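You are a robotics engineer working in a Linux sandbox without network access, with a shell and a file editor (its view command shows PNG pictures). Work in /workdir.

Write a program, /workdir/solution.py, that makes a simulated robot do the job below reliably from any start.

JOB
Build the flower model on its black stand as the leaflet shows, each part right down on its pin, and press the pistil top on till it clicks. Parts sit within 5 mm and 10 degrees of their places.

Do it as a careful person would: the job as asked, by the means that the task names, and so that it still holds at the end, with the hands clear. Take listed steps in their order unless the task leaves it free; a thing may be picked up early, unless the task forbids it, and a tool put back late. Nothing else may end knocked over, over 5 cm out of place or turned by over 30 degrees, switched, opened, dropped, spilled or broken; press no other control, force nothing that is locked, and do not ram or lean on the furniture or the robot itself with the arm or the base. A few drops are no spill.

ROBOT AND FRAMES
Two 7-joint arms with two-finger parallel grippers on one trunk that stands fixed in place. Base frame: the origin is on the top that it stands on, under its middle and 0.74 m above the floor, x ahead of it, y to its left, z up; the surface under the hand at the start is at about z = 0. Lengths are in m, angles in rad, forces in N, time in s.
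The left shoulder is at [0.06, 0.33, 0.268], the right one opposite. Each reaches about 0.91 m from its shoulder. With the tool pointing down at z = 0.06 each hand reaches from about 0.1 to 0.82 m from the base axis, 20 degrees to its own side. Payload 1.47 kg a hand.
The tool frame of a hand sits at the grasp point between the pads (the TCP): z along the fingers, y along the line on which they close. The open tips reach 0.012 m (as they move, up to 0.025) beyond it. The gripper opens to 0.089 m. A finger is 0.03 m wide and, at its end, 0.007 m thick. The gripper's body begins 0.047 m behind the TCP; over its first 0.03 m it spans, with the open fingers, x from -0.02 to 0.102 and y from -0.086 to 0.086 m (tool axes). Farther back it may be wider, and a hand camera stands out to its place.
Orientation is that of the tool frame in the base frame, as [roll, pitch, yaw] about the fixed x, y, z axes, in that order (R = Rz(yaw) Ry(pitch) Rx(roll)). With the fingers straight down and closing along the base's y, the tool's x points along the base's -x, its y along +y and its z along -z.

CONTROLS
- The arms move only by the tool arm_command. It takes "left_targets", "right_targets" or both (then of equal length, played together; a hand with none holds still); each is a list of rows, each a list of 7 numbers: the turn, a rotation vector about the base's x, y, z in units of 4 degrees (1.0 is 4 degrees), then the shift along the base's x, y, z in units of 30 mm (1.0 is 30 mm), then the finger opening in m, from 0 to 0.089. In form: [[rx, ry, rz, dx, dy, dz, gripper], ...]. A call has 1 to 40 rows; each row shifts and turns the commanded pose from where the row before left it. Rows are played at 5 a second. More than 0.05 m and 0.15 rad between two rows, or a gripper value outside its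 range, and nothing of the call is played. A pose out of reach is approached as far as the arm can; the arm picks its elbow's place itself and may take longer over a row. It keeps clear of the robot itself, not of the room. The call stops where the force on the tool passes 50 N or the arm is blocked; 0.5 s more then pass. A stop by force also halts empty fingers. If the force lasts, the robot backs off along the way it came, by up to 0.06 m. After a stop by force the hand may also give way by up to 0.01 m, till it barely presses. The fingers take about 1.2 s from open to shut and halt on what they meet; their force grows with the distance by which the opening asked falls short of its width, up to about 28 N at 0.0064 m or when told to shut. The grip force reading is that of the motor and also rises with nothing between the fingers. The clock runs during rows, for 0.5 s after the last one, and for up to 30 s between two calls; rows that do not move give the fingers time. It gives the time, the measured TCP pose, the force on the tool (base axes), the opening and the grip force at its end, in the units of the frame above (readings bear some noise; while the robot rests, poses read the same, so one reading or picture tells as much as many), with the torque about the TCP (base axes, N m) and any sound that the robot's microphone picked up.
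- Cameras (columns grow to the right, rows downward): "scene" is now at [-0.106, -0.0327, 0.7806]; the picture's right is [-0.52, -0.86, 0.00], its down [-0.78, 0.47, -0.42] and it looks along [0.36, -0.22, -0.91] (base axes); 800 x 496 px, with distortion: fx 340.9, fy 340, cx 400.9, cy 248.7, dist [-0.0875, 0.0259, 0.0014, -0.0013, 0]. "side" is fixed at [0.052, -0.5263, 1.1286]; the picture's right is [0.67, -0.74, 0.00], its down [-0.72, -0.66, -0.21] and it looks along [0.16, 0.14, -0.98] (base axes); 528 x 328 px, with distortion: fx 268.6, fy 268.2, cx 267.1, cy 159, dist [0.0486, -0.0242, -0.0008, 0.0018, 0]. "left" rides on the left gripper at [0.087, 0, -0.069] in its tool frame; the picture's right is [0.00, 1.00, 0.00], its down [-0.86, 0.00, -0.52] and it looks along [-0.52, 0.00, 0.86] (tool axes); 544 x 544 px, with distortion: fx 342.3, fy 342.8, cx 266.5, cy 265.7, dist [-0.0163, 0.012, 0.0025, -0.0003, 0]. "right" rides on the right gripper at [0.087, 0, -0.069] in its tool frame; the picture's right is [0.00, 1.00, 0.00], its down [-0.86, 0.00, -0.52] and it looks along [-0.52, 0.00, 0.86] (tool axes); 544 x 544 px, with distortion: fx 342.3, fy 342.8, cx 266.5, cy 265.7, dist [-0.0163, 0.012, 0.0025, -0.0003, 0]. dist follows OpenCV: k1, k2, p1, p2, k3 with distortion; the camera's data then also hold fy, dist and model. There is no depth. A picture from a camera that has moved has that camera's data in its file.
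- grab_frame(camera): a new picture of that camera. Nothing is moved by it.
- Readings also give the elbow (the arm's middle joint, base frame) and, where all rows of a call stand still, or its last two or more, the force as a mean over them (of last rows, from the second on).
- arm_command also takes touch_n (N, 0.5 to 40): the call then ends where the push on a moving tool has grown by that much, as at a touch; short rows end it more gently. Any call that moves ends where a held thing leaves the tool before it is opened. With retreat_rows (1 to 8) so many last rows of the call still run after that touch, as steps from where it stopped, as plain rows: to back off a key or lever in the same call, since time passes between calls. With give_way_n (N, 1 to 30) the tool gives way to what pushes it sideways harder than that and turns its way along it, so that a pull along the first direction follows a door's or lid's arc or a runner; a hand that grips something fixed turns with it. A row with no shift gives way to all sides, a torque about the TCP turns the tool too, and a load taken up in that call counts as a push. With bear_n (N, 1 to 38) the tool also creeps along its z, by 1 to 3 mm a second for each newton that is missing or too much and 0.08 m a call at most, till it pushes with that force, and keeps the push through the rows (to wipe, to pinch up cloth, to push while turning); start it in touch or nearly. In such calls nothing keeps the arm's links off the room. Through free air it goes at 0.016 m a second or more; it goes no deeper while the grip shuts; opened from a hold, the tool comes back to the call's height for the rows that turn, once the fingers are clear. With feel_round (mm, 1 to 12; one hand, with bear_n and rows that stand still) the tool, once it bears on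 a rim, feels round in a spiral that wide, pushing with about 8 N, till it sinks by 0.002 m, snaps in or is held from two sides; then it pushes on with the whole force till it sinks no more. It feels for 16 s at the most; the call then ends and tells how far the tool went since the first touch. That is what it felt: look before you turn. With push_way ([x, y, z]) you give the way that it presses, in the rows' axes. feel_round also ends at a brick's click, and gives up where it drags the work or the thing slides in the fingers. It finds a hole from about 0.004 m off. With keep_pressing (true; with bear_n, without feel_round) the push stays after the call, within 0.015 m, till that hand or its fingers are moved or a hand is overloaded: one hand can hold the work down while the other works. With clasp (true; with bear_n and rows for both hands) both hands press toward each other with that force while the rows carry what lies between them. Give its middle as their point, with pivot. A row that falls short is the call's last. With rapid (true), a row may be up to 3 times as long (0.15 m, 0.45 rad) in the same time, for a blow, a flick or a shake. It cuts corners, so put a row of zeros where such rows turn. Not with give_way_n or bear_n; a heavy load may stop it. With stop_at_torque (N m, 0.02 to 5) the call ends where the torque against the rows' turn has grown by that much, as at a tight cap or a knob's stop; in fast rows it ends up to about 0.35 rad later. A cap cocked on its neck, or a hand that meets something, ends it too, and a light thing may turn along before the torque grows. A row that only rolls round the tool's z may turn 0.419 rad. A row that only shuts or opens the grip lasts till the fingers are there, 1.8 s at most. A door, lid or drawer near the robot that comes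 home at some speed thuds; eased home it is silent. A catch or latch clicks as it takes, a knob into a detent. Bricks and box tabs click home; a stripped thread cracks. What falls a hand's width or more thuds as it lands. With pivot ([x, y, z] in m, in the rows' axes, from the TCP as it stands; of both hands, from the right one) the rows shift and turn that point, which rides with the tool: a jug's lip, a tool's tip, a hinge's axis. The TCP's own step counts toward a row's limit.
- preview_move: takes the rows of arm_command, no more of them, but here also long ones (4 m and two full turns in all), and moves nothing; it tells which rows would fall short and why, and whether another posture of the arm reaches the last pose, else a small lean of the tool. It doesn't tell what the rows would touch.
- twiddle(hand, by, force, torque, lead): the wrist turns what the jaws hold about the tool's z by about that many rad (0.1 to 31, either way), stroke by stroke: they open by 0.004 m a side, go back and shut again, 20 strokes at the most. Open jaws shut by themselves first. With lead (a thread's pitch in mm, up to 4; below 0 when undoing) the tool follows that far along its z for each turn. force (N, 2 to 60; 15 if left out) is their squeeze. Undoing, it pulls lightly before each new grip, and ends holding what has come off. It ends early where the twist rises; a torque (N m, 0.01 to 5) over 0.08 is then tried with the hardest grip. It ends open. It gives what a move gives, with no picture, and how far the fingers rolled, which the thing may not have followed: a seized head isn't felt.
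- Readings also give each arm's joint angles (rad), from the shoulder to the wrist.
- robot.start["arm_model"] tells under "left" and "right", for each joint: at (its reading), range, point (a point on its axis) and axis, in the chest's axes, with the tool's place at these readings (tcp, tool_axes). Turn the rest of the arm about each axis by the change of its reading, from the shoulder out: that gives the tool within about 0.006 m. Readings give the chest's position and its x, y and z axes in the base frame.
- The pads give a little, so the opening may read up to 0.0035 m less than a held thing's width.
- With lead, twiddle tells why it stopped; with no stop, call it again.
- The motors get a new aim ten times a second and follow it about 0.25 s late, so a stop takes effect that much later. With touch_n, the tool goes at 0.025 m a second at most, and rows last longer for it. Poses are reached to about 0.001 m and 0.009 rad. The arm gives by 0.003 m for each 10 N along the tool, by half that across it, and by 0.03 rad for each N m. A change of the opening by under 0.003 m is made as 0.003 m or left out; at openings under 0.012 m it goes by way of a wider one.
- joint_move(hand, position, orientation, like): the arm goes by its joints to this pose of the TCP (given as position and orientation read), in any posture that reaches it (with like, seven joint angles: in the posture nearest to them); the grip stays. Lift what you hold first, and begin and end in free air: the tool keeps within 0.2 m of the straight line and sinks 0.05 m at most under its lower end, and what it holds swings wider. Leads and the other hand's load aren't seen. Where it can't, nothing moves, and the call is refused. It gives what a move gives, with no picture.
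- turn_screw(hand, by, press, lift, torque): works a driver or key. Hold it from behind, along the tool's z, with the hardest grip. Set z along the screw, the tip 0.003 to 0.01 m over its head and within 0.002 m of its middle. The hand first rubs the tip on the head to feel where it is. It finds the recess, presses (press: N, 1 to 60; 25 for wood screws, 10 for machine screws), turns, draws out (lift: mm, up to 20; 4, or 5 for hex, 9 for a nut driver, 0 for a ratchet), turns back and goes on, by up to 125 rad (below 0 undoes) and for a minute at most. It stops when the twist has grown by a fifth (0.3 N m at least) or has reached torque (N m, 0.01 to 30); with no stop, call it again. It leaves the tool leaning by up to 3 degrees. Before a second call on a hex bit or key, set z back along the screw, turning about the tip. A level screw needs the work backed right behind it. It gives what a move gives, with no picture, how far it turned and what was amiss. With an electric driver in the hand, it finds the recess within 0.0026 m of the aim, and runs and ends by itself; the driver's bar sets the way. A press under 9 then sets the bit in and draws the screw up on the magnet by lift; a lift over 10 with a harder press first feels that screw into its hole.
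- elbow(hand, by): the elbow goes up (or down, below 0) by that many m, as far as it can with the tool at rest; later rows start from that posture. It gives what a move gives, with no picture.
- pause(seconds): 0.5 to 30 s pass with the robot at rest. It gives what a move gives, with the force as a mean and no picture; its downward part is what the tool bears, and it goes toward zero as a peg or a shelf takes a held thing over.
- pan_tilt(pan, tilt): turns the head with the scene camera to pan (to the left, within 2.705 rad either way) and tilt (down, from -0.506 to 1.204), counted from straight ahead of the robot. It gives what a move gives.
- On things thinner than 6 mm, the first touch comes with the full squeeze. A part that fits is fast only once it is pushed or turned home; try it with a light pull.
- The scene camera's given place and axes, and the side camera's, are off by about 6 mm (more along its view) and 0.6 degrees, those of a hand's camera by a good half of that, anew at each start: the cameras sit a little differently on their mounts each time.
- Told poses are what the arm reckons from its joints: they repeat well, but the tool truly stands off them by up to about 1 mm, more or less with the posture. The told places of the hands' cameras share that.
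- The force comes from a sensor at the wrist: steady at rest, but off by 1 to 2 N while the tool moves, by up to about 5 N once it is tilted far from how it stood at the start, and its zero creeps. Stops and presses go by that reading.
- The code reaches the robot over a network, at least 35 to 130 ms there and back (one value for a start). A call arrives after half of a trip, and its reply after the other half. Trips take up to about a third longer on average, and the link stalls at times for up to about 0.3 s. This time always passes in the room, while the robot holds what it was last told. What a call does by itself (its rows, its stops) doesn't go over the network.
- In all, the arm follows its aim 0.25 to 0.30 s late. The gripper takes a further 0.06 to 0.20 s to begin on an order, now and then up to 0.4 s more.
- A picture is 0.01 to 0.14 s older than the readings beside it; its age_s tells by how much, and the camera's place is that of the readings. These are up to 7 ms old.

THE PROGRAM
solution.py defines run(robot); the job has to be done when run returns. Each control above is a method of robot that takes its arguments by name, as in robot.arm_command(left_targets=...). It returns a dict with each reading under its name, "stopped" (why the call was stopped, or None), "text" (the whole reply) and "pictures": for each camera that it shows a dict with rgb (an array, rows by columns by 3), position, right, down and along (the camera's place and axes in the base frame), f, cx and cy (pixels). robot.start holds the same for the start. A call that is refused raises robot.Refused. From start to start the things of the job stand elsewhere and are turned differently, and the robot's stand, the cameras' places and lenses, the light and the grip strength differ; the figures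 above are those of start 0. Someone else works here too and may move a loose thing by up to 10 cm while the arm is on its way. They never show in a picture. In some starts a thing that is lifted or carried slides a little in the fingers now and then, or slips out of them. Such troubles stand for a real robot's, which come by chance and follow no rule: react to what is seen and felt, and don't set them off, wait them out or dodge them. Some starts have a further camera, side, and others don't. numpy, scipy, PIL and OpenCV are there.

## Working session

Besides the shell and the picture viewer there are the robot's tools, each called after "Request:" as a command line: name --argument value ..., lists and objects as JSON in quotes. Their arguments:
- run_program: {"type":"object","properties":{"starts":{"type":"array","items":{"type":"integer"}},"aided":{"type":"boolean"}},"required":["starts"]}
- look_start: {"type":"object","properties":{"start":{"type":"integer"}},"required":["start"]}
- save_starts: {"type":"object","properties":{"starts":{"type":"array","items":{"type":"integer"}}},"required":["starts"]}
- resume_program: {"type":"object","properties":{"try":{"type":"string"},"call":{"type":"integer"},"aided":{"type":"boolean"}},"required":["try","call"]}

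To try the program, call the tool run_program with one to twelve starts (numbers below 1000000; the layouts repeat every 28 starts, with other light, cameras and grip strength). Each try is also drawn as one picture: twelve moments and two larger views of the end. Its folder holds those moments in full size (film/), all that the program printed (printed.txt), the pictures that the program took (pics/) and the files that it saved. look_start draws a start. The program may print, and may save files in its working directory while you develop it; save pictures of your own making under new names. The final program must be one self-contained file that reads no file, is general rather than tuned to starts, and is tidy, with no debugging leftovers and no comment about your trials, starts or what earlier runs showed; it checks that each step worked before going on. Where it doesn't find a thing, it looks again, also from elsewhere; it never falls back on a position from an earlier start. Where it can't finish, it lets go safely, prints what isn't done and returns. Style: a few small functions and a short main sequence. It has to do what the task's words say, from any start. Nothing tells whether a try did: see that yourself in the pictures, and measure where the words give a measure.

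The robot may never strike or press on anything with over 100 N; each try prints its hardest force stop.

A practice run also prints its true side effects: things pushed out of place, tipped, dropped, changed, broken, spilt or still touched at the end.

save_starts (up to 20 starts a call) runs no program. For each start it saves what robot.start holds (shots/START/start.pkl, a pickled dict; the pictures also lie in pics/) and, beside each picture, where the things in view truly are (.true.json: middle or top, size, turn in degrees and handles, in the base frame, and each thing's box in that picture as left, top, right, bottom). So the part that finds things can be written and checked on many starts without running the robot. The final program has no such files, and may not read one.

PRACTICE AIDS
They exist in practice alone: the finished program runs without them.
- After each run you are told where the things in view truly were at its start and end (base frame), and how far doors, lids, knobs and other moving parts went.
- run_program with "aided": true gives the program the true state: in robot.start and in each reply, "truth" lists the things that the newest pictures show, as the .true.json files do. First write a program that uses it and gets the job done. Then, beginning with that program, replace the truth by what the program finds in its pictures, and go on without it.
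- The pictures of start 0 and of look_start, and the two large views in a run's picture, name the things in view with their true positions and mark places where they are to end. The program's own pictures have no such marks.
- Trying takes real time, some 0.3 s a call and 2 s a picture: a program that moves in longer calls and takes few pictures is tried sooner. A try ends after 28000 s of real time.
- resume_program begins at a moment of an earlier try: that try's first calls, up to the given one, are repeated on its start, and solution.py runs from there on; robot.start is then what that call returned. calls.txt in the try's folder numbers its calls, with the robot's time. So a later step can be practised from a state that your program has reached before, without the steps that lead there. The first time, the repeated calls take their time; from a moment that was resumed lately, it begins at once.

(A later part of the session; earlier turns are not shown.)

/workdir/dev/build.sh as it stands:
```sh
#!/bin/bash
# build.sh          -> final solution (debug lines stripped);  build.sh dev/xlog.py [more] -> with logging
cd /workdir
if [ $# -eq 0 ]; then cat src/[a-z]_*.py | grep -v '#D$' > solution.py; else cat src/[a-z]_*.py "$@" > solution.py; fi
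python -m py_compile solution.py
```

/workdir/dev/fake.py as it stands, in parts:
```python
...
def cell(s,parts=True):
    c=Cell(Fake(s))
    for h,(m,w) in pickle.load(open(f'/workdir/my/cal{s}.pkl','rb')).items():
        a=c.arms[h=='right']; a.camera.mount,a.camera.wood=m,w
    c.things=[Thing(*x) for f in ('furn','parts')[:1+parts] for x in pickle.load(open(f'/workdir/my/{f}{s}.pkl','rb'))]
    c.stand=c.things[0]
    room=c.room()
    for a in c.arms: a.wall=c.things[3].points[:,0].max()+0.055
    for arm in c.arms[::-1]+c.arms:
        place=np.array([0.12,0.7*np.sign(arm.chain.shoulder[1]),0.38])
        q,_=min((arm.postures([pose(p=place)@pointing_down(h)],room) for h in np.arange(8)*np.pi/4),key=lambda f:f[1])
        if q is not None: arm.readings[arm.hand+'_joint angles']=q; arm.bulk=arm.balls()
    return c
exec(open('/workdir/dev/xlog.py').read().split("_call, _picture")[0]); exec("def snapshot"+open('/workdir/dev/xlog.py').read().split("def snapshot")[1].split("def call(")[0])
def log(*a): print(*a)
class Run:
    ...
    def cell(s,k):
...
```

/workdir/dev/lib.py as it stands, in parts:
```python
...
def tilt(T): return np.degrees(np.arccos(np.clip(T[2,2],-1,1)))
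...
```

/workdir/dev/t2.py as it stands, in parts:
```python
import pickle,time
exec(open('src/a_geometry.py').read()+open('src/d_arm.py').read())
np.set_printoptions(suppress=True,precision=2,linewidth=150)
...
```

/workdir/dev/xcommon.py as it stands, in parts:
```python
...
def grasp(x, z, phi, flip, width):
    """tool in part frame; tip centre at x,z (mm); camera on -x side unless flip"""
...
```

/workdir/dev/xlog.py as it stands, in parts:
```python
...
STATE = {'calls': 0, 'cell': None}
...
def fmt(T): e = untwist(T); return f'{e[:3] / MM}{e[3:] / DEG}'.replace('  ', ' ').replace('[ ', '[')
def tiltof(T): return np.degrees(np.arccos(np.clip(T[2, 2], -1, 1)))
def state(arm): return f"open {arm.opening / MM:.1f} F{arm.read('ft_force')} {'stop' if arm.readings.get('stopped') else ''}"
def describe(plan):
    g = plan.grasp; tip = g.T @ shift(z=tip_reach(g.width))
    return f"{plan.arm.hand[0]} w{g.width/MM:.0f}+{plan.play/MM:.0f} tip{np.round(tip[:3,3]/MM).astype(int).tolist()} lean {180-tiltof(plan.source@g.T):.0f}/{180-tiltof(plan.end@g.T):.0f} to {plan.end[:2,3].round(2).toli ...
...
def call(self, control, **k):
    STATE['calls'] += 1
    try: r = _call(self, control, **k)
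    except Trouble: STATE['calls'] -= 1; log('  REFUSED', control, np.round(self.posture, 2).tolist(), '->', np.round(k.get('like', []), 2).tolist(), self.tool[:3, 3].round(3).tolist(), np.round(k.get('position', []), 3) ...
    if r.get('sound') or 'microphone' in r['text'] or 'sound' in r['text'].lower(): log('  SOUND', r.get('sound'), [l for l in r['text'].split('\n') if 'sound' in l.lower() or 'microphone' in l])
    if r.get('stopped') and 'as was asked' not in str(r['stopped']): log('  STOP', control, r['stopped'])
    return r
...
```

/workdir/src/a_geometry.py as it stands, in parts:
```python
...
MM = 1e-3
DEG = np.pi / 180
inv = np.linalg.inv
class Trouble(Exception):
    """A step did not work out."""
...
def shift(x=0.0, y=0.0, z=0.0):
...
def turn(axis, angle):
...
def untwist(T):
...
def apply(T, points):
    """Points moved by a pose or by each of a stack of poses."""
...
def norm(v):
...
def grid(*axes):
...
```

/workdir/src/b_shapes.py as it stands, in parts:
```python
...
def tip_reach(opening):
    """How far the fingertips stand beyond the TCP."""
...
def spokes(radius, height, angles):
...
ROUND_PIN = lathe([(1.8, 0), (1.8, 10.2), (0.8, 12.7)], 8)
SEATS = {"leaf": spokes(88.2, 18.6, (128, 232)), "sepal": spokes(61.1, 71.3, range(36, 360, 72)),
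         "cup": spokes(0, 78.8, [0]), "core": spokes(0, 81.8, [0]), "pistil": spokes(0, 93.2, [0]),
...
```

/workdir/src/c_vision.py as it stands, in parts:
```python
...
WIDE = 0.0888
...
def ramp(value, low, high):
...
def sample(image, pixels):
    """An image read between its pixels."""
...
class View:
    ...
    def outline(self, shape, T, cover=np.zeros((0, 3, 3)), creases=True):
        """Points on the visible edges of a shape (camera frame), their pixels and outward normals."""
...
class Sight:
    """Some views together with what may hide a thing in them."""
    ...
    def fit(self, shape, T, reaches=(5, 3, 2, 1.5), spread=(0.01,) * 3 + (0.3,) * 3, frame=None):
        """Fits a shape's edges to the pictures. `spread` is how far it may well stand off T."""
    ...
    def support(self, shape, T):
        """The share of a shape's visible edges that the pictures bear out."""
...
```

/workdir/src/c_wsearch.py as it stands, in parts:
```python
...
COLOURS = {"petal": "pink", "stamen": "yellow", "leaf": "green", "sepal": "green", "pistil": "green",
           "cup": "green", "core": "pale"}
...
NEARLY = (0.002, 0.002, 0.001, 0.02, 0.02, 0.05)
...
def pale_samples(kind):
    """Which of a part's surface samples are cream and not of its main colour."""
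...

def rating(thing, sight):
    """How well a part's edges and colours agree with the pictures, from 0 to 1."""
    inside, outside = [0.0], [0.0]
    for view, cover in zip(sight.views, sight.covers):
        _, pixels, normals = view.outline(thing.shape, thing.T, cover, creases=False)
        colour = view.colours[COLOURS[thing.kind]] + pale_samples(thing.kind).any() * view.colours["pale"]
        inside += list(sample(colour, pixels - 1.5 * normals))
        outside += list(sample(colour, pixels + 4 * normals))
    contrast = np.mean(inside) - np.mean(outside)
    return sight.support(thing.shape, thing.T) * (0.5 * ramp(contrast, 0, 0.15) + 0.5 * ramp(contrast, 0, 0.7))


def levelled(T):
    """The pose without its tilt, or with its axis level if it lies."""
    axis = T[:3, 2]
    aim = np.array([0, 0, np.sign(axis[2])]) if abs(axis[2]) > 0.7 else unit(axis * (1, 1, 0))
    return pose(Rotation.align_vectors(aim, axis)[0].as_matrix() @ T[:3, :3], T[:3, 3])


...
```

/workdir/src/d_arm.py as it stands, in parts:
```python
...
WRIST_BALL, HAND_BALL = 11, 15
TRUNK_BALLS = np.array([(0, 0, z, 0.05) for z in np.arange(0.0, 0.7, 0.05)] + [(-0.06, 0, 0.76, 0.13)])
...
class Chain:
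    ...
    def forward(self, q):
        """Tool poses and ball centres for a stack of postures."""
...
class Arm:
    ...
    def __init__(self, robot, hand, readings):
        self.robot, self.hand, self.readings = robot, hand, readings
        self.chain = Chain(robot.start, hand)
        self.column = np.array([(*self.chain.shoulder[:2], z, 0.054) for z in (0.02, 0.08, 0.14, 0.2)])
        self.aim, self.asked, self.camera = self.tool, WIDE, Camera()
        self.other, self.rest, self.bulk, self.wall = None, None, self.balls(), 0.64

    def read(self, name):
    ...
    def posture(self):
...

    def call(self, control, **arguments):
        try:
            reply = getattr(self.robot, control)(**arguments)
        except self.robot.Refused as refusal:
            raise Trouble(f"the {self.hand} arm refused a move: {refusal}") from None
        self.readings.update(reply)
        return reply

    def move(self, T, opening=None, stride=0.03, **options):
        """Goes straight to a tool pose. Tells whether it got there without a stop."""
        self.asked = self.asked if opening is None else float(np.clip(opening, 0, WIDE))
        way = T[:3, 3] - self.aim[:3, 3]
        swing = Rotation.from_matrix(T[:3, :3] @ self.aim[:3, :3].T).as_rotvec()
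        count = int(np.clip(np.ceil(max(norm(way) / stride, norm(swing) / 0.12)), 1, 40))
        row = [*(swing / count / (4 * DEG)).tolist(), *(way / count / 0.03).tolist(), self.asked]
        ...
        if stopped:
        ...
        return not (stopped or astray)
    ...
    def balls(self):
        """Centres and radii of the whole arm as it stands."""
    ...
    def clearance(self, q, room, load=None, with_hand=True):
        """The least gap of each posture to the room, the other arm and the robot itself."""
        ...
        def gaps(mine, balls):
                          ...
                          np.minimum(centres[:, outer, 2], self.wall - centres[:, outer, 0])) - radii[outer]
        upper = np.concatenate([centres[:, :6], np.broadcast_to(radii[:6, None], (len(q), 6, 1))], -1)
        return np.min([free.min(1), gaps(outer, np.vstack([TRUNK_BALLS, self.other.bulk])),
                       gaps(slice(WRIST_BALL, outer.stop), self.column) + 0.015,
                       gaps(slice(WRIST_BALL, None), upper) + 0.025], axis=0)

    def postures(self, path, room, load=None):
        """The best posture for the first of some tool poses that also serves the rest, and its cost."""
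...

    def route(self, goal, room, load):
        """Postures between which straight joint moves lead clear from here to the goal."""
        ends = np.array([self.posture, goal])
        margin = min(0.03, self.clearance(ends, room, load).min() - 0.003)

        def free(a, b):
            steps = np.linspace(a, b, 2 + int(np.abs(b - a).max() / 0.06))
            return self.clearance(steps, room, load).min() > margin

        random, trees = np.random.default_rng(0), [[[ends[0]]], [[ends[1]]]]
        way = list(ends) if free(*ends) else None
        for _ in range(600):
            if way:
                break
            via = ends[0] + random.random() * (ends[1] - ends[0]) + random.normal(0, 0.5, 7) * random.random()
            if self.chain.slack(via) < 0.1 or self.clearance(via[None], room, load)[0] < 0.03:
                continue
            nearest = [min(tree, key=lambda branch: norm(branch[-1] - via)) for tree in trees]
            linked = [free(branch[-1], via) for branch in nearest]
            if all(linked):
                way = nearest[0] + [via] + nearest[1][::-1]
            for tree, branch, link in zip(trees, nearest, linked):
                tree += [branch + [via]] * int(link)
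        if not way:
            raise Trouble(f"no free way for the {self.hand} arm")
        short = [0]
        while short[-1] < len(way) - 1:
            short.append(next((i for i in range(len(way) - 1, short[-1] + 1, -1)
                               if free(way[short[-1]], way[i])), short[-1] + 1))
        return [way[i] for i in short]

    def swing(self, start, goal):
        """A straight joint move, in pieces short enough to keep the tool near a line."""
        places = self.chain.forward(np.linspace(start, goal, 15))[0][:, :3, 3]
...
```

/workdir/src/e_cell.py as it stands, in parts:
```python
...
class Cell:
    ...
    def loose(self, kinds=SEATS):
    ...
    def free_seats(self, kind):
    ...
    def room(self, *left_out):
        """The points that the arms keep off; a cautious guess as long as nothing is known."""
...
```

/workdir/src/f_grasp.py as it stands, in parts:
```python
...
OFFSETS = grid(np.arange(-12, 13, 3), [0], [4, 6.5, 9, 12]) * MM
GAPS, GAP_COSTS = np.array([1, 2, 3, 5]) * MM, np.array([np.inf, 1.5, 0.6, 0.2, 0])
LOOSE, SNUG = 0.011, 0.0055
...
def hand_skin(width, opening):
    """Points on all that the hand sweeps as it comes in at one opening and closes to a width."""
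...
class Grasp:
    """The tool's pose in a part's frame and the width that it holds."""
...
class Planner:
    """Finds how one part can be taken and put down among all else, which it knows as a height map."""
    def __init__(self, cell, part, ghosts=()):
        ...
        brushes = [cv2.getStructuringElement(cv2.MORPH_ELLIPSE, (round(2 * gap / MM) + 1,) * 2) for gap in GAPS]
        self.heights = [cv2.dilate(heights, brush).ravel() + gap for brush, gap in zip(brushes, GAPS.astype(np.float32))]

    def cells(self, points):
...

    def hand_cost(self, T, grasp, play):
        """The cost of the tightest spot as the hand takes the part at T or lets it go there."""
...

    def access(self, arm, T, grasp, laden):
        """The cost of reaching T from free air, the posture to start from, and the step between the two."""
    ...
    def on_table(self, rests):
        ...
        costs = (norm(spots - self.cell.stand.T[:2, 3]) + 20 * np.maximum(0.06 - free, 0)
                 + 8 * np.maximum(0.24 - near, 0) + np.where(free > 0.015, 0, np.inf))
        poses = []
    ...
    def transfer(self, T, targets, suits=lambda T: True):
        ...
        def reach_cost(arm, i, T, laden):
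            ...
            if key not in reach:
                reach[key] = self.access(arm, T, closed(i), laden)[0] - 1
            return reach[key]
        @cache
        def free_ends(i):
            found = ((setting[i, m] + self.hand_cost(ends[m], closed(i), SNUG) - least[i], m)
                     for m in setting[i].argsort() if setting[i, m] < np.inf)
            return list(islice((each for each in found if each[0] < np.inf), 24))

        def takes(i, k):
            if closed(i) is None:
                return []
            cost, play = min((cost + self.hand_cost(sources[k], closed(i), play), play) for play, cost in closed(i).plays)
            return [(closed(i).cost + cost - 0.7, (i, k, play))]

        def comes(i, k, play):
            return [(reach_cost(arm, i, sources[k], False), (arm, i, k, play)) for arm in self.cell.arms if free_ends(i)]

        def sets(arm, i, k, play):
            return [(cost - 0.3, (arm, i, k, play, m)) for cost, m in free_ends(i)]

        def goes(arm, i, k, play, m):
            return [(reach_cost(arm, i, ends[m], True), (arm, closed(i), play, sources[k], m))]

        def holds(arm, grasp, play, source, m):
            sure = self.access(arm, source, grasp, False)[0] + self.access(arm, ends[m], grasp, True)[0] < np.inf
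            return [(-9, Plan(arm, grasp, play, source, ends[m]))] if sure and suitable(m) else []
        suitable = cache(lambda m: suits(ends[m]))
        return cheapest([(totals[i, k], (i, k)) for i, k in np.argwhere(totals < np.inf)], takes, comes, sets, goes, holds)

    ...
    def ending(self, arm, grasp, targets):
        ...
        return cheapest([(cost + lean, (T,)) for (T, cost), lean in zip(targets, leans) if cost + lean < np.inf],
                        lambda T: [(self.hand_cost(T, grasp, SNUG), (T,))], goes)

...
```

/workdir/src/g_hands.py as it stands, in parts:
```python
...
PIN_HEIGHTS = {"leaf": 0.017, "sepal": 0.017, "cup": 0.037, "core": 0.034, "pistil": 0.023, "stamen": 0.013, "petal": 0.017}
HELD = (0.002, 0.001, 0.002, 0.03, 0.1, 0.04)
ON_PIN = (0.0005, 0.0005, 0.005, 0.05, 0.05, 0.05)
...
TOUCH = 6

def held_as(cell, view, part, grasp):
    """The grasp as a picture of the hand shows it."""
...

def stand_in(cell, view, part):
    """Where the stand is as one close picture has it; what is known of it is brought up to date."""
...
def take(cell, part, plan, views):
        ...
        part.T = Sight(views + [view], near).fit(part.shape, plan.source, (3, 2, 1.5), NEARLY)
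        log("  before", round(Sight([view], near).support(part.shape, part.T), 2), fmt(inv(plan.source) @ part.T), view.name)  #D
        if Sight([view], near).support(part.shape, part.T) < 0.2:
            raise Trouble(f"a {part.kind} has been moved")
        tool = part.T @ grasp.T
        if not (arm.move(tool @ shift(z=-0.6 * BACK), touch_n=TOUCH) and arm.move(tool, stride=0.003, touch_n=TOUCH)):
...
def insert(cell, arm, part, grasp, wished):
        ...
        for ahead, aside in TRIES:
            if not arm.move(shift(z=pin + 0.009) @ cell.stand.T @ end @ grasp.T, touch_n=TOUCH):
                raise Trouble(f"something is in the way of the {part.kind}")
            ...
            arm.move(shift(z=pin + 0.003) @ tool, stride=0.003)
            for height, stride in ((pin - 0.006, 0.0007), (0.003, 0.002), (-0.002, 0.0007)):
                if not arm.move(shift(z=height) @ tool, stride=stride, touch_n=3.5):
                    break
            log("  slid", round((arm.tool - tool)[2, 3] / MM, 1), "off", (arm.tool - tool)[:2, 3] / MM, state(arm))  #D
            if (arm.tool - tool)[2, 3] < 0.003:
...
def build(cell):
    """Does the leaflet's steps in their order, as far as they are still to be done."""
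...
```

```bash
cd /workdir && python - <<'E'
def sub(p,a,b,n=1):
    s=open(p).read(); assert a in s,(p,a); open(p,'w').write(s.replace(a,b) if n==0 else s.replace(a,b,n))
def between(p,a,b,new):
    s=open(p).read(); i=s.index(a); j=s.index(b,i) if b else len(s); open(p,'w').write(s[:i]+new+s[j:])
p='src/d_arm.py'
sub(p,'''        self.other, self.rest, self.bulk, self.wall = None, None, self.balls(), 0.64''','''        self.other, self.rest, self.bulk, self.wall = None, None, self.balls(), 0.64
        self.refused = np.zeros((0, 7))''')
between(p,'        upper = np.concatenate','    def postures','''        upper = np.concatenate([centres[:, :6], np.broadcast_to(radii[:6, None], (len(q), 6, 1))], -1)
        own = np.minimum(gaps(slice(WRIST_BALL, outer.stop), self.column), gaps(slice(WRIST_BALL, None), upper) - 0.005)
        return np.min([free.min(1), gaps(outer, np.vstack([TRUNK_BALLS, self.other.bulk])), own + 0.02 * (not with_hand),
                       0.2 * (np.abs(q[:, None] - self.refused)[..., 1:6].max(2).min(1, initial=9) - 0.15)], axis=0)

''')
between(p,'    def route','    def swing','''    def route(self, goal, room, load):
        """Postures between which straight joint moves lead clear from here to the goal."""
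        ends, random = np.array([self.posture, goal]), np.random.default_rng(len(self.refused))
        least = self.clearance(ends, room, load) - 0.003

        def toward(a, b, growth):
            """The farthest free posture on the way from a to b; the margin grows away from the ends."""
            steps = np.linspace(a, b, 2 + int(np.abs(b - a).max() / 0.06))
            margins = np.minimum(0.03, (least + growth * np.abs(steps[:, None] - ends).max(2)).min(1))
            blocked = self.clearance(steps, room, load) < margins
            return steps[max(0, blocked.argmax() - 3)] if blocked.any() else b

        trees, via = [[[ends[0]]], [[ends[1]]]], ends[0]
        for attempt in range(1500):
            growth = 0.05 if attempt < 300 else 0
            for tree in trees[::-1 if attempt % 2 else 1]:
                branch = min(tree, key=lambda branch: norm(branch[-1] - via))
                via = toward(branch[-1], via, growth)
                tree.append(branch + [via])
            if np.array_equal(trees[0][-1][-1], trees[1][-1][-1]):
                break
            via = ends[0] + random.random() * (ends[1] - ends[0]) + random.normal(0, 1, 7) * random.random()
            via = np.clip(via, *(self.chain.limits + (0.15, -0.15)).T)
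        else:
            self.refused = np.vstack([self.refused, goal])
            raise Trouble(f"no free way for the {self.hand} arm")
        way, short = trees[0][-1] + trees[1][-1][-2::-1], [0]
        while short[-1] < len(way) - 1:
            short.append(next((i for i in range(len(way) - 1, short[-1] + 1, -1)
                               if toward(way[short[-1]], way[i], growth) is way[i]), short[-1] + 1))
        return [way[i] for i in short]

''')
between(p,'    def swing',None,'''    def pieces(self, start, goal):
        """The ends of the pieces of a straight joint move, each short enough to keep the tool near a line."""
        places = self.chain.forward(np.linspace(start, goal, 15))[0][:, :3, 3]
        off_line = norm(places - np.linspace(places[0], places[-1], 15)).max()
        if off_line > 0.12 or places[:, 2].min() < min(places[0, 2], places[-1, 2]) - 0.025:
            return self.pieces(start, (start + goal) / 2) + self.pieces((start + goal) / 2, goal)
        return [goal]

    def swing(self, posture):
        """Moves by the joints. Tells whether the arm took on just that posture."""
        T = self.chain.forward(posture)[0]
        try:
            self.call("joint_move", hand=self.hand, position=T[:3, 3].tolist(), like=posture.tolist(),
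                      orientation=Rotation.from_matrix(T[:3, :3]).as_euler("xyz").tolist())
        except self.robot.Refused:
            self.refused = np.vstack([self.refused, posture])
            return False
        self.aim = T if norm((self.tool - T)[:3, 3]) < 0.006 else self.tool
        if self.aim is not T:
            raise Trouble(f"the {self.hand} arm was stopped on its way")
        return np.abs(self.posture - posture).max() < 0.3

    def travel(self, goal, room, load=None):
        """Goes through free air to a posture."""
        for _ in range(4):
            way = self.route(goal, room, load)
            all(self.swing(posture) for start, end in zip(way, way[1:]) for posture in self.pieces(start, end))
            if np.allclose(self.aim, self.chain.forward(goal)[0]):
                return
            if self.clearance(goal[None], room, load)[0] < 0:
                break
        raise Trouble(f"the {self.hand} arm doesn't take that way")
''')
between(p,'    def call(','    def move(','''    def call(self, control, **arguments):
        reply = getattr(self.robot, control)(**arguments)
        self.readings.update(reply)
        return reply

''')
sub('dev/xlog.py',"except Trouble: STATE['calls'] -= 1; log(","except self.robot.Refused: log(")
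p='src/f_grasp.py'
sub(p,"np.array([np.inf, 1.5, 0.6, 0.2, 0])","np.array([np.inf, 2.5, 1.0, 0.3, 0])")
sub(p,'''        self.heights = [cv2.dilate(heights, brush).ravel() + gap for brush, gap in zip(brushes, GAPS.astype(np.float32))]''','''        self.heights = [cv2.dilate(heights, brush).ravel() + gap for brush, gap in zip(brushes, GAPS.astype(np.float32))]
        self.bare = heights.ravel()''')
between(p,'    def hand_cost','    def access','''    def hand_cost(self, T, grasp, play, grazing=np.inf):
        """The cost of the tightest spot as the hand takes the part at T or lets it go there."""
        skin = hand_skin(round(grasp.width, 3), round(min(grasp.width + play, WIDE), 3))
        points = apply((T @ grasp.T).astype(np.float32), skin)
        cells = self.cells(points)
        cost = GAP_COSTS[sum((heights[cells] < points[:, 2]).all() for heights in self.heights)]
        return min(cost, grazing) if (self.bare[cells] < points[:, 2] + 0.0015).all() else cost

''')
sub(p,"self.hand_cost(T, grasp, SNUG), (T,))], goes)","self.hand_cost(T, grasp, SNUG, 8), (T,))], goes)")
between(p,'        @cache\n        def free_ends','        def goes','''        @cache
        def free_ends(i):
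            found = ((setting[i, m] + self.hand_cost(ends[m], closed(i), SNUG) - least[i], m)
                     for m in setting[i].argsort() if setting[i, m] < np.inf)
            return sorted(islice((each for each in found if each[0] < np.inf), 36))

        def takes(i, k):
            if closed(i) is None:
                return []
            cost, play = min((cost + self.hand_cost(sources[k], closed(i), play), play) for play, cost in closed(i).plays)
            return [(closed(i).cost + cost - 0.3, (i, k, play))]

        def fits(i, k, play):
            return [(cost - 0.1, (i, k, play)) for cost, _ in free_ends(i)[:1]]

        def comes(i, k, play):
            return [(reach_cost(arm, i, sources[k], False), (arm, i, k, play)) for arm in self.cell.arms]

        def sets(arm, i, k, play):
            return [(cost - free_ends(i)[0][0], (arm, i, k, play, m)) for cost, m in free_ends(i)]

''')
sub(p,"takes, comes, sets","takes, fits, comes, sets")
sub(p,"closed(i), laden)[0] - 1","closed(i), laden)[0] - 0.6")
sub(p,"+ 8 * np.maximum(0.24 - near, 0)","+ 25 * np.maximum(0.25 - near, 0)")
p='src/b_shapes.py'
sub(p,"spokes(88.2, 18.6, (128, 232))","spokes(88.2, 19.2, (128, 232))")
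p='src/g_hands.py'
between(p,'def held_as','def stand_in','''def held_as(view, part, grasp):
    """The grasp as a picture of the hand shows it. Unless the part has slid, its distance is taken as known."""
    if view.opening < 0.001:
        raise Trouble(f"the {part.kind} has slipped out")
    sight, shape, T = Sight([view]), part.shape, view.tool @ inv(grasp.T)
    pads = view.tool @ shift(z=tip_reach(grasp.width) - 0.006)
    x, _, z = (inv(pads) @ view.T)[:3, 3]
    part.T = sight.fit(shape, T, (6, 4, 2, 1.5), HELD * (1, 1, 0.01, 1, 1, 1), pads @ turn("y", np.arctan2(x, z)))
    best, moved = sight.support(shape, part.T) + 0.05, untwist(inv(pads) @ part.T @ inv(T) @ pads)
    log("  held", round(best - 0.05, 2), fmt(inv(T) @ part.T), "open", round(view.opening / MM, 1), view.name)  #D
    if best < 0.45 or norm(moved[:3]) > 0.002:
        for x, z, angle in grid([-6, 0, 6], [-4, 0, 4, 10], [-32, -20, -10, 0, 10, 20, 32]):
            slid = pads @ shift(x * MM, 0, z * MM) @ turn("y", angle * DEG) @ inv(pads) @ T
            slid = sight.fit(shape, slid, (6, 4, 2, 1.5), HELD, pads)
            worth = sight.support(shape, slid) - 0.001 * (abs(x) + abs(z) + abs(angle))
            best, part.T = max((best, part.T), (worth, slid), key=lambda each: each[0])
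        log("  SLID?", round(best, 2), fmt(inv(T) @ part.T))  #D
    return Grasp(inv(part.T) @ view.tool, grasp.width)


''')
sub(p,"held_as(cell, ","held_as(",0)
sub(p,"HELD = (0.002, 0.001, 0.002, 0.03, 0.1, 0.04)","HELD = np.array([0.002, 0.001, 0.002, 0.03, 0.1, 0.03])")
between(p,'        log("  before"','        tool = part.T','''        sight = Sight([view], near)
        log("  before", round(sight.support(part.shape, sight.fit(part.shape, part.T, (3, 2), NEARLY)), 2), round(colour_share(part, sight), 2), fmt(inv(plan.source) @ part.T), view.name)  #D
        if sight.support(part.shape, sight.fit(part.shape, part.T, (3, 2), NEARLY)) < 0.25 and colour_share(part, sight) < 0.5:
            raise Trouble(f"a {part.kind} has been moved")
''')
sub(p,'''            if not arm.move(shift(z=pin + 0.009) @ cell.stand.T @ end @ grasp.T, touch_n=TOUCH):''','''            if not arm.move(shift(z=pin + 0.009) @ cell.stand.T @ end @ grasp.T, touch_n=2 * TOUCH):''')
sub(p,'''            for height, stride in ((pin - 0.006, 0.0007), (0.003, 0.002), (-0.002, 0.0007)):
                if not arm.move(shift(z=height) @ tool, stride=stride, touch_n=3.5):
                    break
''','''            if arm.move(shift(z=pin - 0.006) @ tool, stride=0.0007, touch_n=3.5):
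                arm.move(shift(z=0.003) @ tool, stride=0.0015, touch_n=8)
                arm.move(shift(z=-0.002) @ tool, stride=0.0007, touch_n=5)
''')
p='src/c_wsearch.py'
between(p,'def rating','def levelled','''def colour_share(thing, sight, offset=-1.5):
    """How much a part's colours show along its outline, some pixels outside or inside it."""
    values = [0.0]
    for view, cover in zip(sight.views, sight.covers):
        _, pixels, normals = view.outline(thing.shape, thing.T, cover, creases=False)
        colour = view.colours[COLOURS[thing.kind]] + pale_samples(thing.kind).any() * view.colours["pale"]
        values += list(sample(colour, pixels + offset * normals))
    return np.mean(values)


def rating(thing, sight):
    """How well a part's edges and colours agree with the pictures, from 0 to 1."""
    contrast = colour_share(thing, sight) - colour_share(thing, sight, 4)
    return sight.support(thing.shape, thing.T) * (0.5 * ramp(contrast, 0, 0.15) + 0.5 * ramp(contrast, 0, 0.7))


''')
E
cat > dev/ed.py <<'E'
def sub(p,a,b,n=1):
    p='/workdir/'+p; s=open(p).read(); assert a in s,(p,a); open(p,'w').write(s.replace(a,b) if n==0 else s.replace(a,b,n))
def between(p,a,b,new):
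    p='/workdir/'+p; s=open(p).read(); i=s.index(a); j=s.index(b,i) if b else len(s); open(p,'w').write(s[:i]+new+s[j:])
E
cat > dev/t13.py <<'E'
"""offline planning of the whole job with the real job logic"""
from fake import *
def relocate(c,part,how):
    t=time.time(); plan=how(Planner(c,part))
    if plan is None: return False
    direct=how is Planner.direct
    if not direct or time.time()-t>6 or len(sys.argv)==2 or part.kind=='pistil': print(' ',how.__name__,part.kind,c.things.index(part),round(tilt(part.T)),describe(plan),f'{time.time()-t:.0f}s',flush=True)
    arm=plan.arm; P=Planner(c,part)
    try:
        q=P.access(arm,plan.source,plan.grasp,False)[1]; arm.route(q,c.room(),None); arm.readings[arm.hand+'_joint angles']=q
        q=P.access(arm,plan.end,plan.grasp,True)[1]; arm.route(q,P.room,apply(inv(plan.grasp.T),part.shape.samples[:40])); arm.readings[arm.hand+'_joint angles']=q
    except Trouble as e: print('  ',e)
    part.T=plan.end; part.moves+=1
    if direct: part.seat=min(c.free_seats(part.kind),key=lambda seat:norm((c.stand.T@seat-plan.end)[:3,3]))
    return True
def click_home(*a): pass
for s in map(int,sys.argv[1:]):
    c=cell(s); print('layout',s,flush=True); t0=time.time()
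    try: build(c)
    except Trouble as e: print('  FAIL',e,[c.things.index(p) for p in c.loose()])
    print('  time',round(time.time()-t0))
E
cd dev; export OMP_NUM_THREADS=1; (timeout 570 python t13.py 0 1 2 3 4 5 6 > ../my/o1.txt 2>&1 &) ; timeout 570 python t13.py 7 8 9 10 11 12 13 > ../my/o2.txt 2>&1; cat ../my/o1.txt ../my/o2.txt
```

```text
layout 0
layout 7
Traceback (most recent call last):
  File "/workdir/dev/t13.py", line 19, in <module>
    try: build(c)
         ~~~~~^^^
  File "/workdir/src/g_hands.py", line 228, in build
    advance(cell, kind)
    ~~~~~~~^^^^^^^^^^^^
  File "/workdir/src/g_hands.py", line 218, in advance
    if not any(relocate(cell, part, how) for part, how in moves):
           ~~~^^^^^^^^^^^^^^^^^^^^^^^^^^^^^^^^^^^^^^^^^^^^^^^^^^
  File "/workdir/src/g_hands.py", line 218, in <genexpr>
    if not any(relocate(cell, part, how) for part, how in moves):
               ~~~~~~~~^^^^^^^^^^^^^^^^^
  File "/workdir/src/g_hands.py", line 182, in relocate
    log(part.kind, how.__name__, part.centre.round(2).tolist(), describe(plan))  #D
    ^^^
NameError: name 'log' is not defined
```

```bash
cd /workdir/dev; cat >> fake.py <<'E'
import lib
lib.log,lib.fmt,lib.tiltof,lib.describe,lib.state=log,fmt,tiltof,describe,state
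E
sed -i 's/^for s in map(int,sys.argv\[1:\]):/lib.relocate,lib.click_home=relocate,click_home\n&/' t13.py; export OMP_NUM_THREADS=1; (timeout 570 python t13.py 0 1 2 3 4 5 6 > ../my/o1.txt 2>&1 &) ; timeout 570 python t13.py 7 8 9 10 11 12 13 > ../my/o2.txt 2>&1; cat ../my/o1.txt ../my/o2.txt
```

```text
layout 0
  aside sepal 20 24 r w25+11 tip[31, 0, 20] lean 2/8 to [0.53, 0.04] 1s
  aside leaf 18 50 r w24+11 tip[-8, 7, 4] lean 3/3 to [0.52, 0.17] 2s
  detour leaf 18 48 l w12+11 tip[-9, 0, 12] lean 45/6 to [0.11, -0.17] 1s
  direct pistil 21 96 r w8+11 tip[5, 0, 30] lean 48/48 to [0.37, -0.26] 2s
  time 83
layout 1
  aside petal 9 2 l w13+11 tip[-7, 0, 6] lean 10/20 to [0.51, 0.16] 0s
  detour leaf 15 49 l w12+11 tip[-6, 0, 13] lean 45/6 to [0.52, 0.3] 2s
  detour leaf 18 49 r w12+6 tip[-14, 0, 17] lean 54/30 to [0.06, 0.16] 15s
  aside pistil 22 98 r w33+11 tip[8, 0, 8] lean 2/0 to [0.52, -0.48] 1s
  direct pistil 22 96 r w19+11 tip[-4, 0, 63] lean 12/84 to [0.32, -0.12] 2s
  aside petal 6 3 l w13+11 tip[-13, 0, 8] lean 3/32 to [0.52, 0.28] 0s
  time 66
layout 2
  aside cup 23 0 r w33+11 tip[0, 0, 5] lean 0/0 to [0.52, -0.56] 0s
  aside leaf 22 77 r w5+11 tip[51, 10, 36] lean 18/44 to [0.03, -0.7] 1s
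  detour leaf 22 48 r w12+11 tip[-9, 0, 12] lean 45/6 to [0.52, -0.66] 1s
  aside stamen 14 0 r w15+11 tip[0, 0, 45] lean 0/0 to [0.04, -0.64] 0s
  direct pistil 16 97 r w19+11 tip[-2, 0, 59] lean 25/72 to [0.31, -0.26] 1s
  detour petal 6 32 r w13+11 tip[-1, 0, 5] lean 4/4 to [0.01, -0.58] 0s
  time 86
layout 3
  detour leaf 20 49 l w12+11 tip[-14, 0, 17] lean 54/30 to [0.56, -0.16] 1s
  direct cup 23 0 r w33+11 tip[-6, 0, 10] lean 0/0 to [0.33, -0.44] 8s
  direct pistil 21 98 r w19+11 tip[-3, 0, 54] lean 2/96 to [0.32, -0.44] 4s
  detour petal 8 38 r w13+11 tip[-1, 0, 5] lean 2/4 to [0.05, -0.6] 0s
  time 60
layout 4
  aside leaf 21 49 r w24+11 tip[-9, 4, 8] lean 14/14 to [0.52, -0.46] 1s
  detour leaf 21 48 r w12+11 tip[-9, 0, 12] lean 45/6 to [0.13, 0.13] 1s
  direct cup 23 0 r w33+11 tip[11, 0, 12] lean 24/24 to [0.34, -0.04] 6s
  direct pistil 22 98 r w19+11 tip[3, 0, 54] lean 14/84 to [0.34, -0.04] 1s
  time 52
layout 5
  aside sepal 19 15 r w25+11 tip[36, 0, 27] lean 3/4 to [0.53, -0.49] 1s
  direct pistil 22 97 r w8+11 tip[3, 0, 30] lean 37/60 to [0.3, -0.09] 1s
  time 36
layout 6
  aside core 24 90 r w20+11 tip[3, 0, 9] lean 6/6 to [0.47, -0.09] 1s
  detour leaf 19 48 r w12+6 tip[-9, 0, 12] lean 45/6 to [0.46, 0.03] 1s
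  aside core 24 90 r w20+11 tip[3, 0, 30] lean 6/6 to [0.07, -0.59] 0s
  detour core 24 90 r w20+11 tip[-9, 0, 12] lean 66/24 to [0.48, -0.09] 2s
  direct pistil 22 97 r w19+11 tip[3, 0, 78] lean 1/96 to [0.31, -0.39] 2s
  detour petal 5 38 r w13+11 tip[-1, 0, 5] lean 2/4 to [-0.01, -0.59] 0s
  time 73
layout 7
  direct cup 23 0 r w33+11 tip[-11, 0, 12] lean 24/24 to [0.33, -0.25] 7s
  direct pistil 22 97 l w8+11 tip[-1, 0, 32] lean 37/60 to [0.33, -0.25] 4s
  time 44
layout 8
  aside leaf 19 64 r w6+11 tip[51, -10, 36] lean 29/44 to [0.42, 0.35] 1s
  detour leaf 19 48 l w12+6 tip[8, 0, 26] lean 56/42 to [0.08, 0.15] 2s
  aside leaf 20 48 l w24+11 tip[-8, 7, 4] lean 3/3 to [0.42, 0.32] 2s
  detour leaf 20 48 l w12+11 tip[-9, 0, 12] lean 45/6 to [0.53, 0.28] 1s
  direct core 24 0 r w20+11 tip[0, 0, 14] lean 0/0 to [0.22, -0.11] 7s
  direct pistil 22 2 r w19+11 tip[0, 0, 54] lean 2/0 to [0.22, -0.11] 0s
  aside petal 7 3 r w13+11 tip[-7, 0, 6] lean 9/20 to [0.5, -0.42] 0s
  detour petal 8 38 l w13+11 tip[-4, 0, 5] lean 14/8 to [0.45, 0.29] 1s
  time 158
layout 9
  aside leaf 16 40 r w24+11 tip[-9, 5, 5] lean 8/3 to [0.04, -0.61] 1s
  detour leaf 16 48 r w12+6 tip[-5, 0, 12] lean 44/6 to [0.52, -0.51] 1s
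  aside leaf 20 46 l w24+11 tip[-9, 5, 5] lean 2/3 to [0.52, 0.21] 2s
  detour leaf 20 48 l w12+11 tip[-9, 0, 12] lean 45/6 to [0.11, 0.12] 4s
  direct cup 23 0 r w33+11 tip[-11, 0, 12] lean 24/24 to [0.35, -0.19] 7s
  aside core 24 90 r w24+11 tip[3, -9, 12] lean 6/6 to [0.53, -0.37] 1s
  detour core 24 90 r w20+11 tip[5, 0, 12] lean 54/36 to [0.54, -0.47] 3s
  direct pistil 18 97 r w19+11 tip[5, 0, 54] lean 49/48 to [0.35, -0.19] 0s
  detour petal 5 39 r w13+11 tip[-1, 0, 5] lean 4/4 to [0.05, -0.59] 0s
  detour petal 9 30 r w13+11 tip[-7, 0, 6] lean 18/20 to [0.05, -0.59] 1s
  time 100
layout 10
  detour leaf 22 47 r w12+11 tip[-12, 0, 12] lean 43/6 to [0.4, 0.07] 0s
  direct pistil 21 87 r w19+11 tip[3, 0, 57] lean 39/48 to [0.25, 0.01] 1s
  time 28
layout 11
  detour leaf 19 47 r w12+11 tip[-12, 0, 12] lean 44/6 to [0.44, 0.1] 0s
  direct pistil 22 1 r w19+11 tip[0, 0, 54] lean 1/0 to [0.34, -0.23] 0s
  time 45
layout 12
  detour leaf 20 47 r w12+6 tip[-5, 0, 12] lean 43/6 to [0.52, -0.15] 1s
  direct pistil 18 98 l w19+11 tip[-3, 0, 57] lean 14/84 to [0.32, 0.05] 2s
  detour petal 6 38 r w13+11 tip[-1, 0, 5] lean 2/4 to [0.51, -0.15] 1s
  time 44
layout 13
  aside core 24 90 r w20+11 tip[3, 0, 30] lean 6/6 to [0.47, -0.24] 1s
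  detour core 24 90 r w20+11 tip[-5, 0, 12] lean 54/36 to [0.56, -0.28] 3s
  direct pistil 18 104 r w19+11 tip[-1, 0, 56] lean 44/60 to [0.31, 0.04] 0s
  time 79
```

```bash
cd /workdir; sed -i '/^            print(trouble)$/d' src/g_hands.py; dev/build.sh dev/xlog.py; cat > dev/sum.py <<'E'
"""summary of logs: sum.py 017 [-v]"""
import sys,glob,re
for d in sorted(glob.glob(f'/workdir/runs/{sys.argv[1]}_start*'),key=lambda d:int(d.split('start')[1])):
    try: L=open(d+'/log.txt').read().split('\n')
    except FileNotFoundError: continue
    n=lambda k:sum(k in l for l in L)
    print('==',d.split('/')[-1],'picks',n(' grip '),'slides',n(' slid '),'downs',n(' down '),'slid?',n('SLID?'),'refused',n('REFUSED'),'surveys',n(' survey '),L[-2][-40:])
    last=''
    for l in L:
        if re.match(r'\d+ \d+ [a-z]+ (direct|detour|aside)',l): last=' '.join(l.split()[2:4])
        if 'TROUBLE' in l or 'STOP' in l or 'SOUND' in l or 'Error' in l: print('  ',last,'|',l[:150])
E
```

```text
(no output)
```

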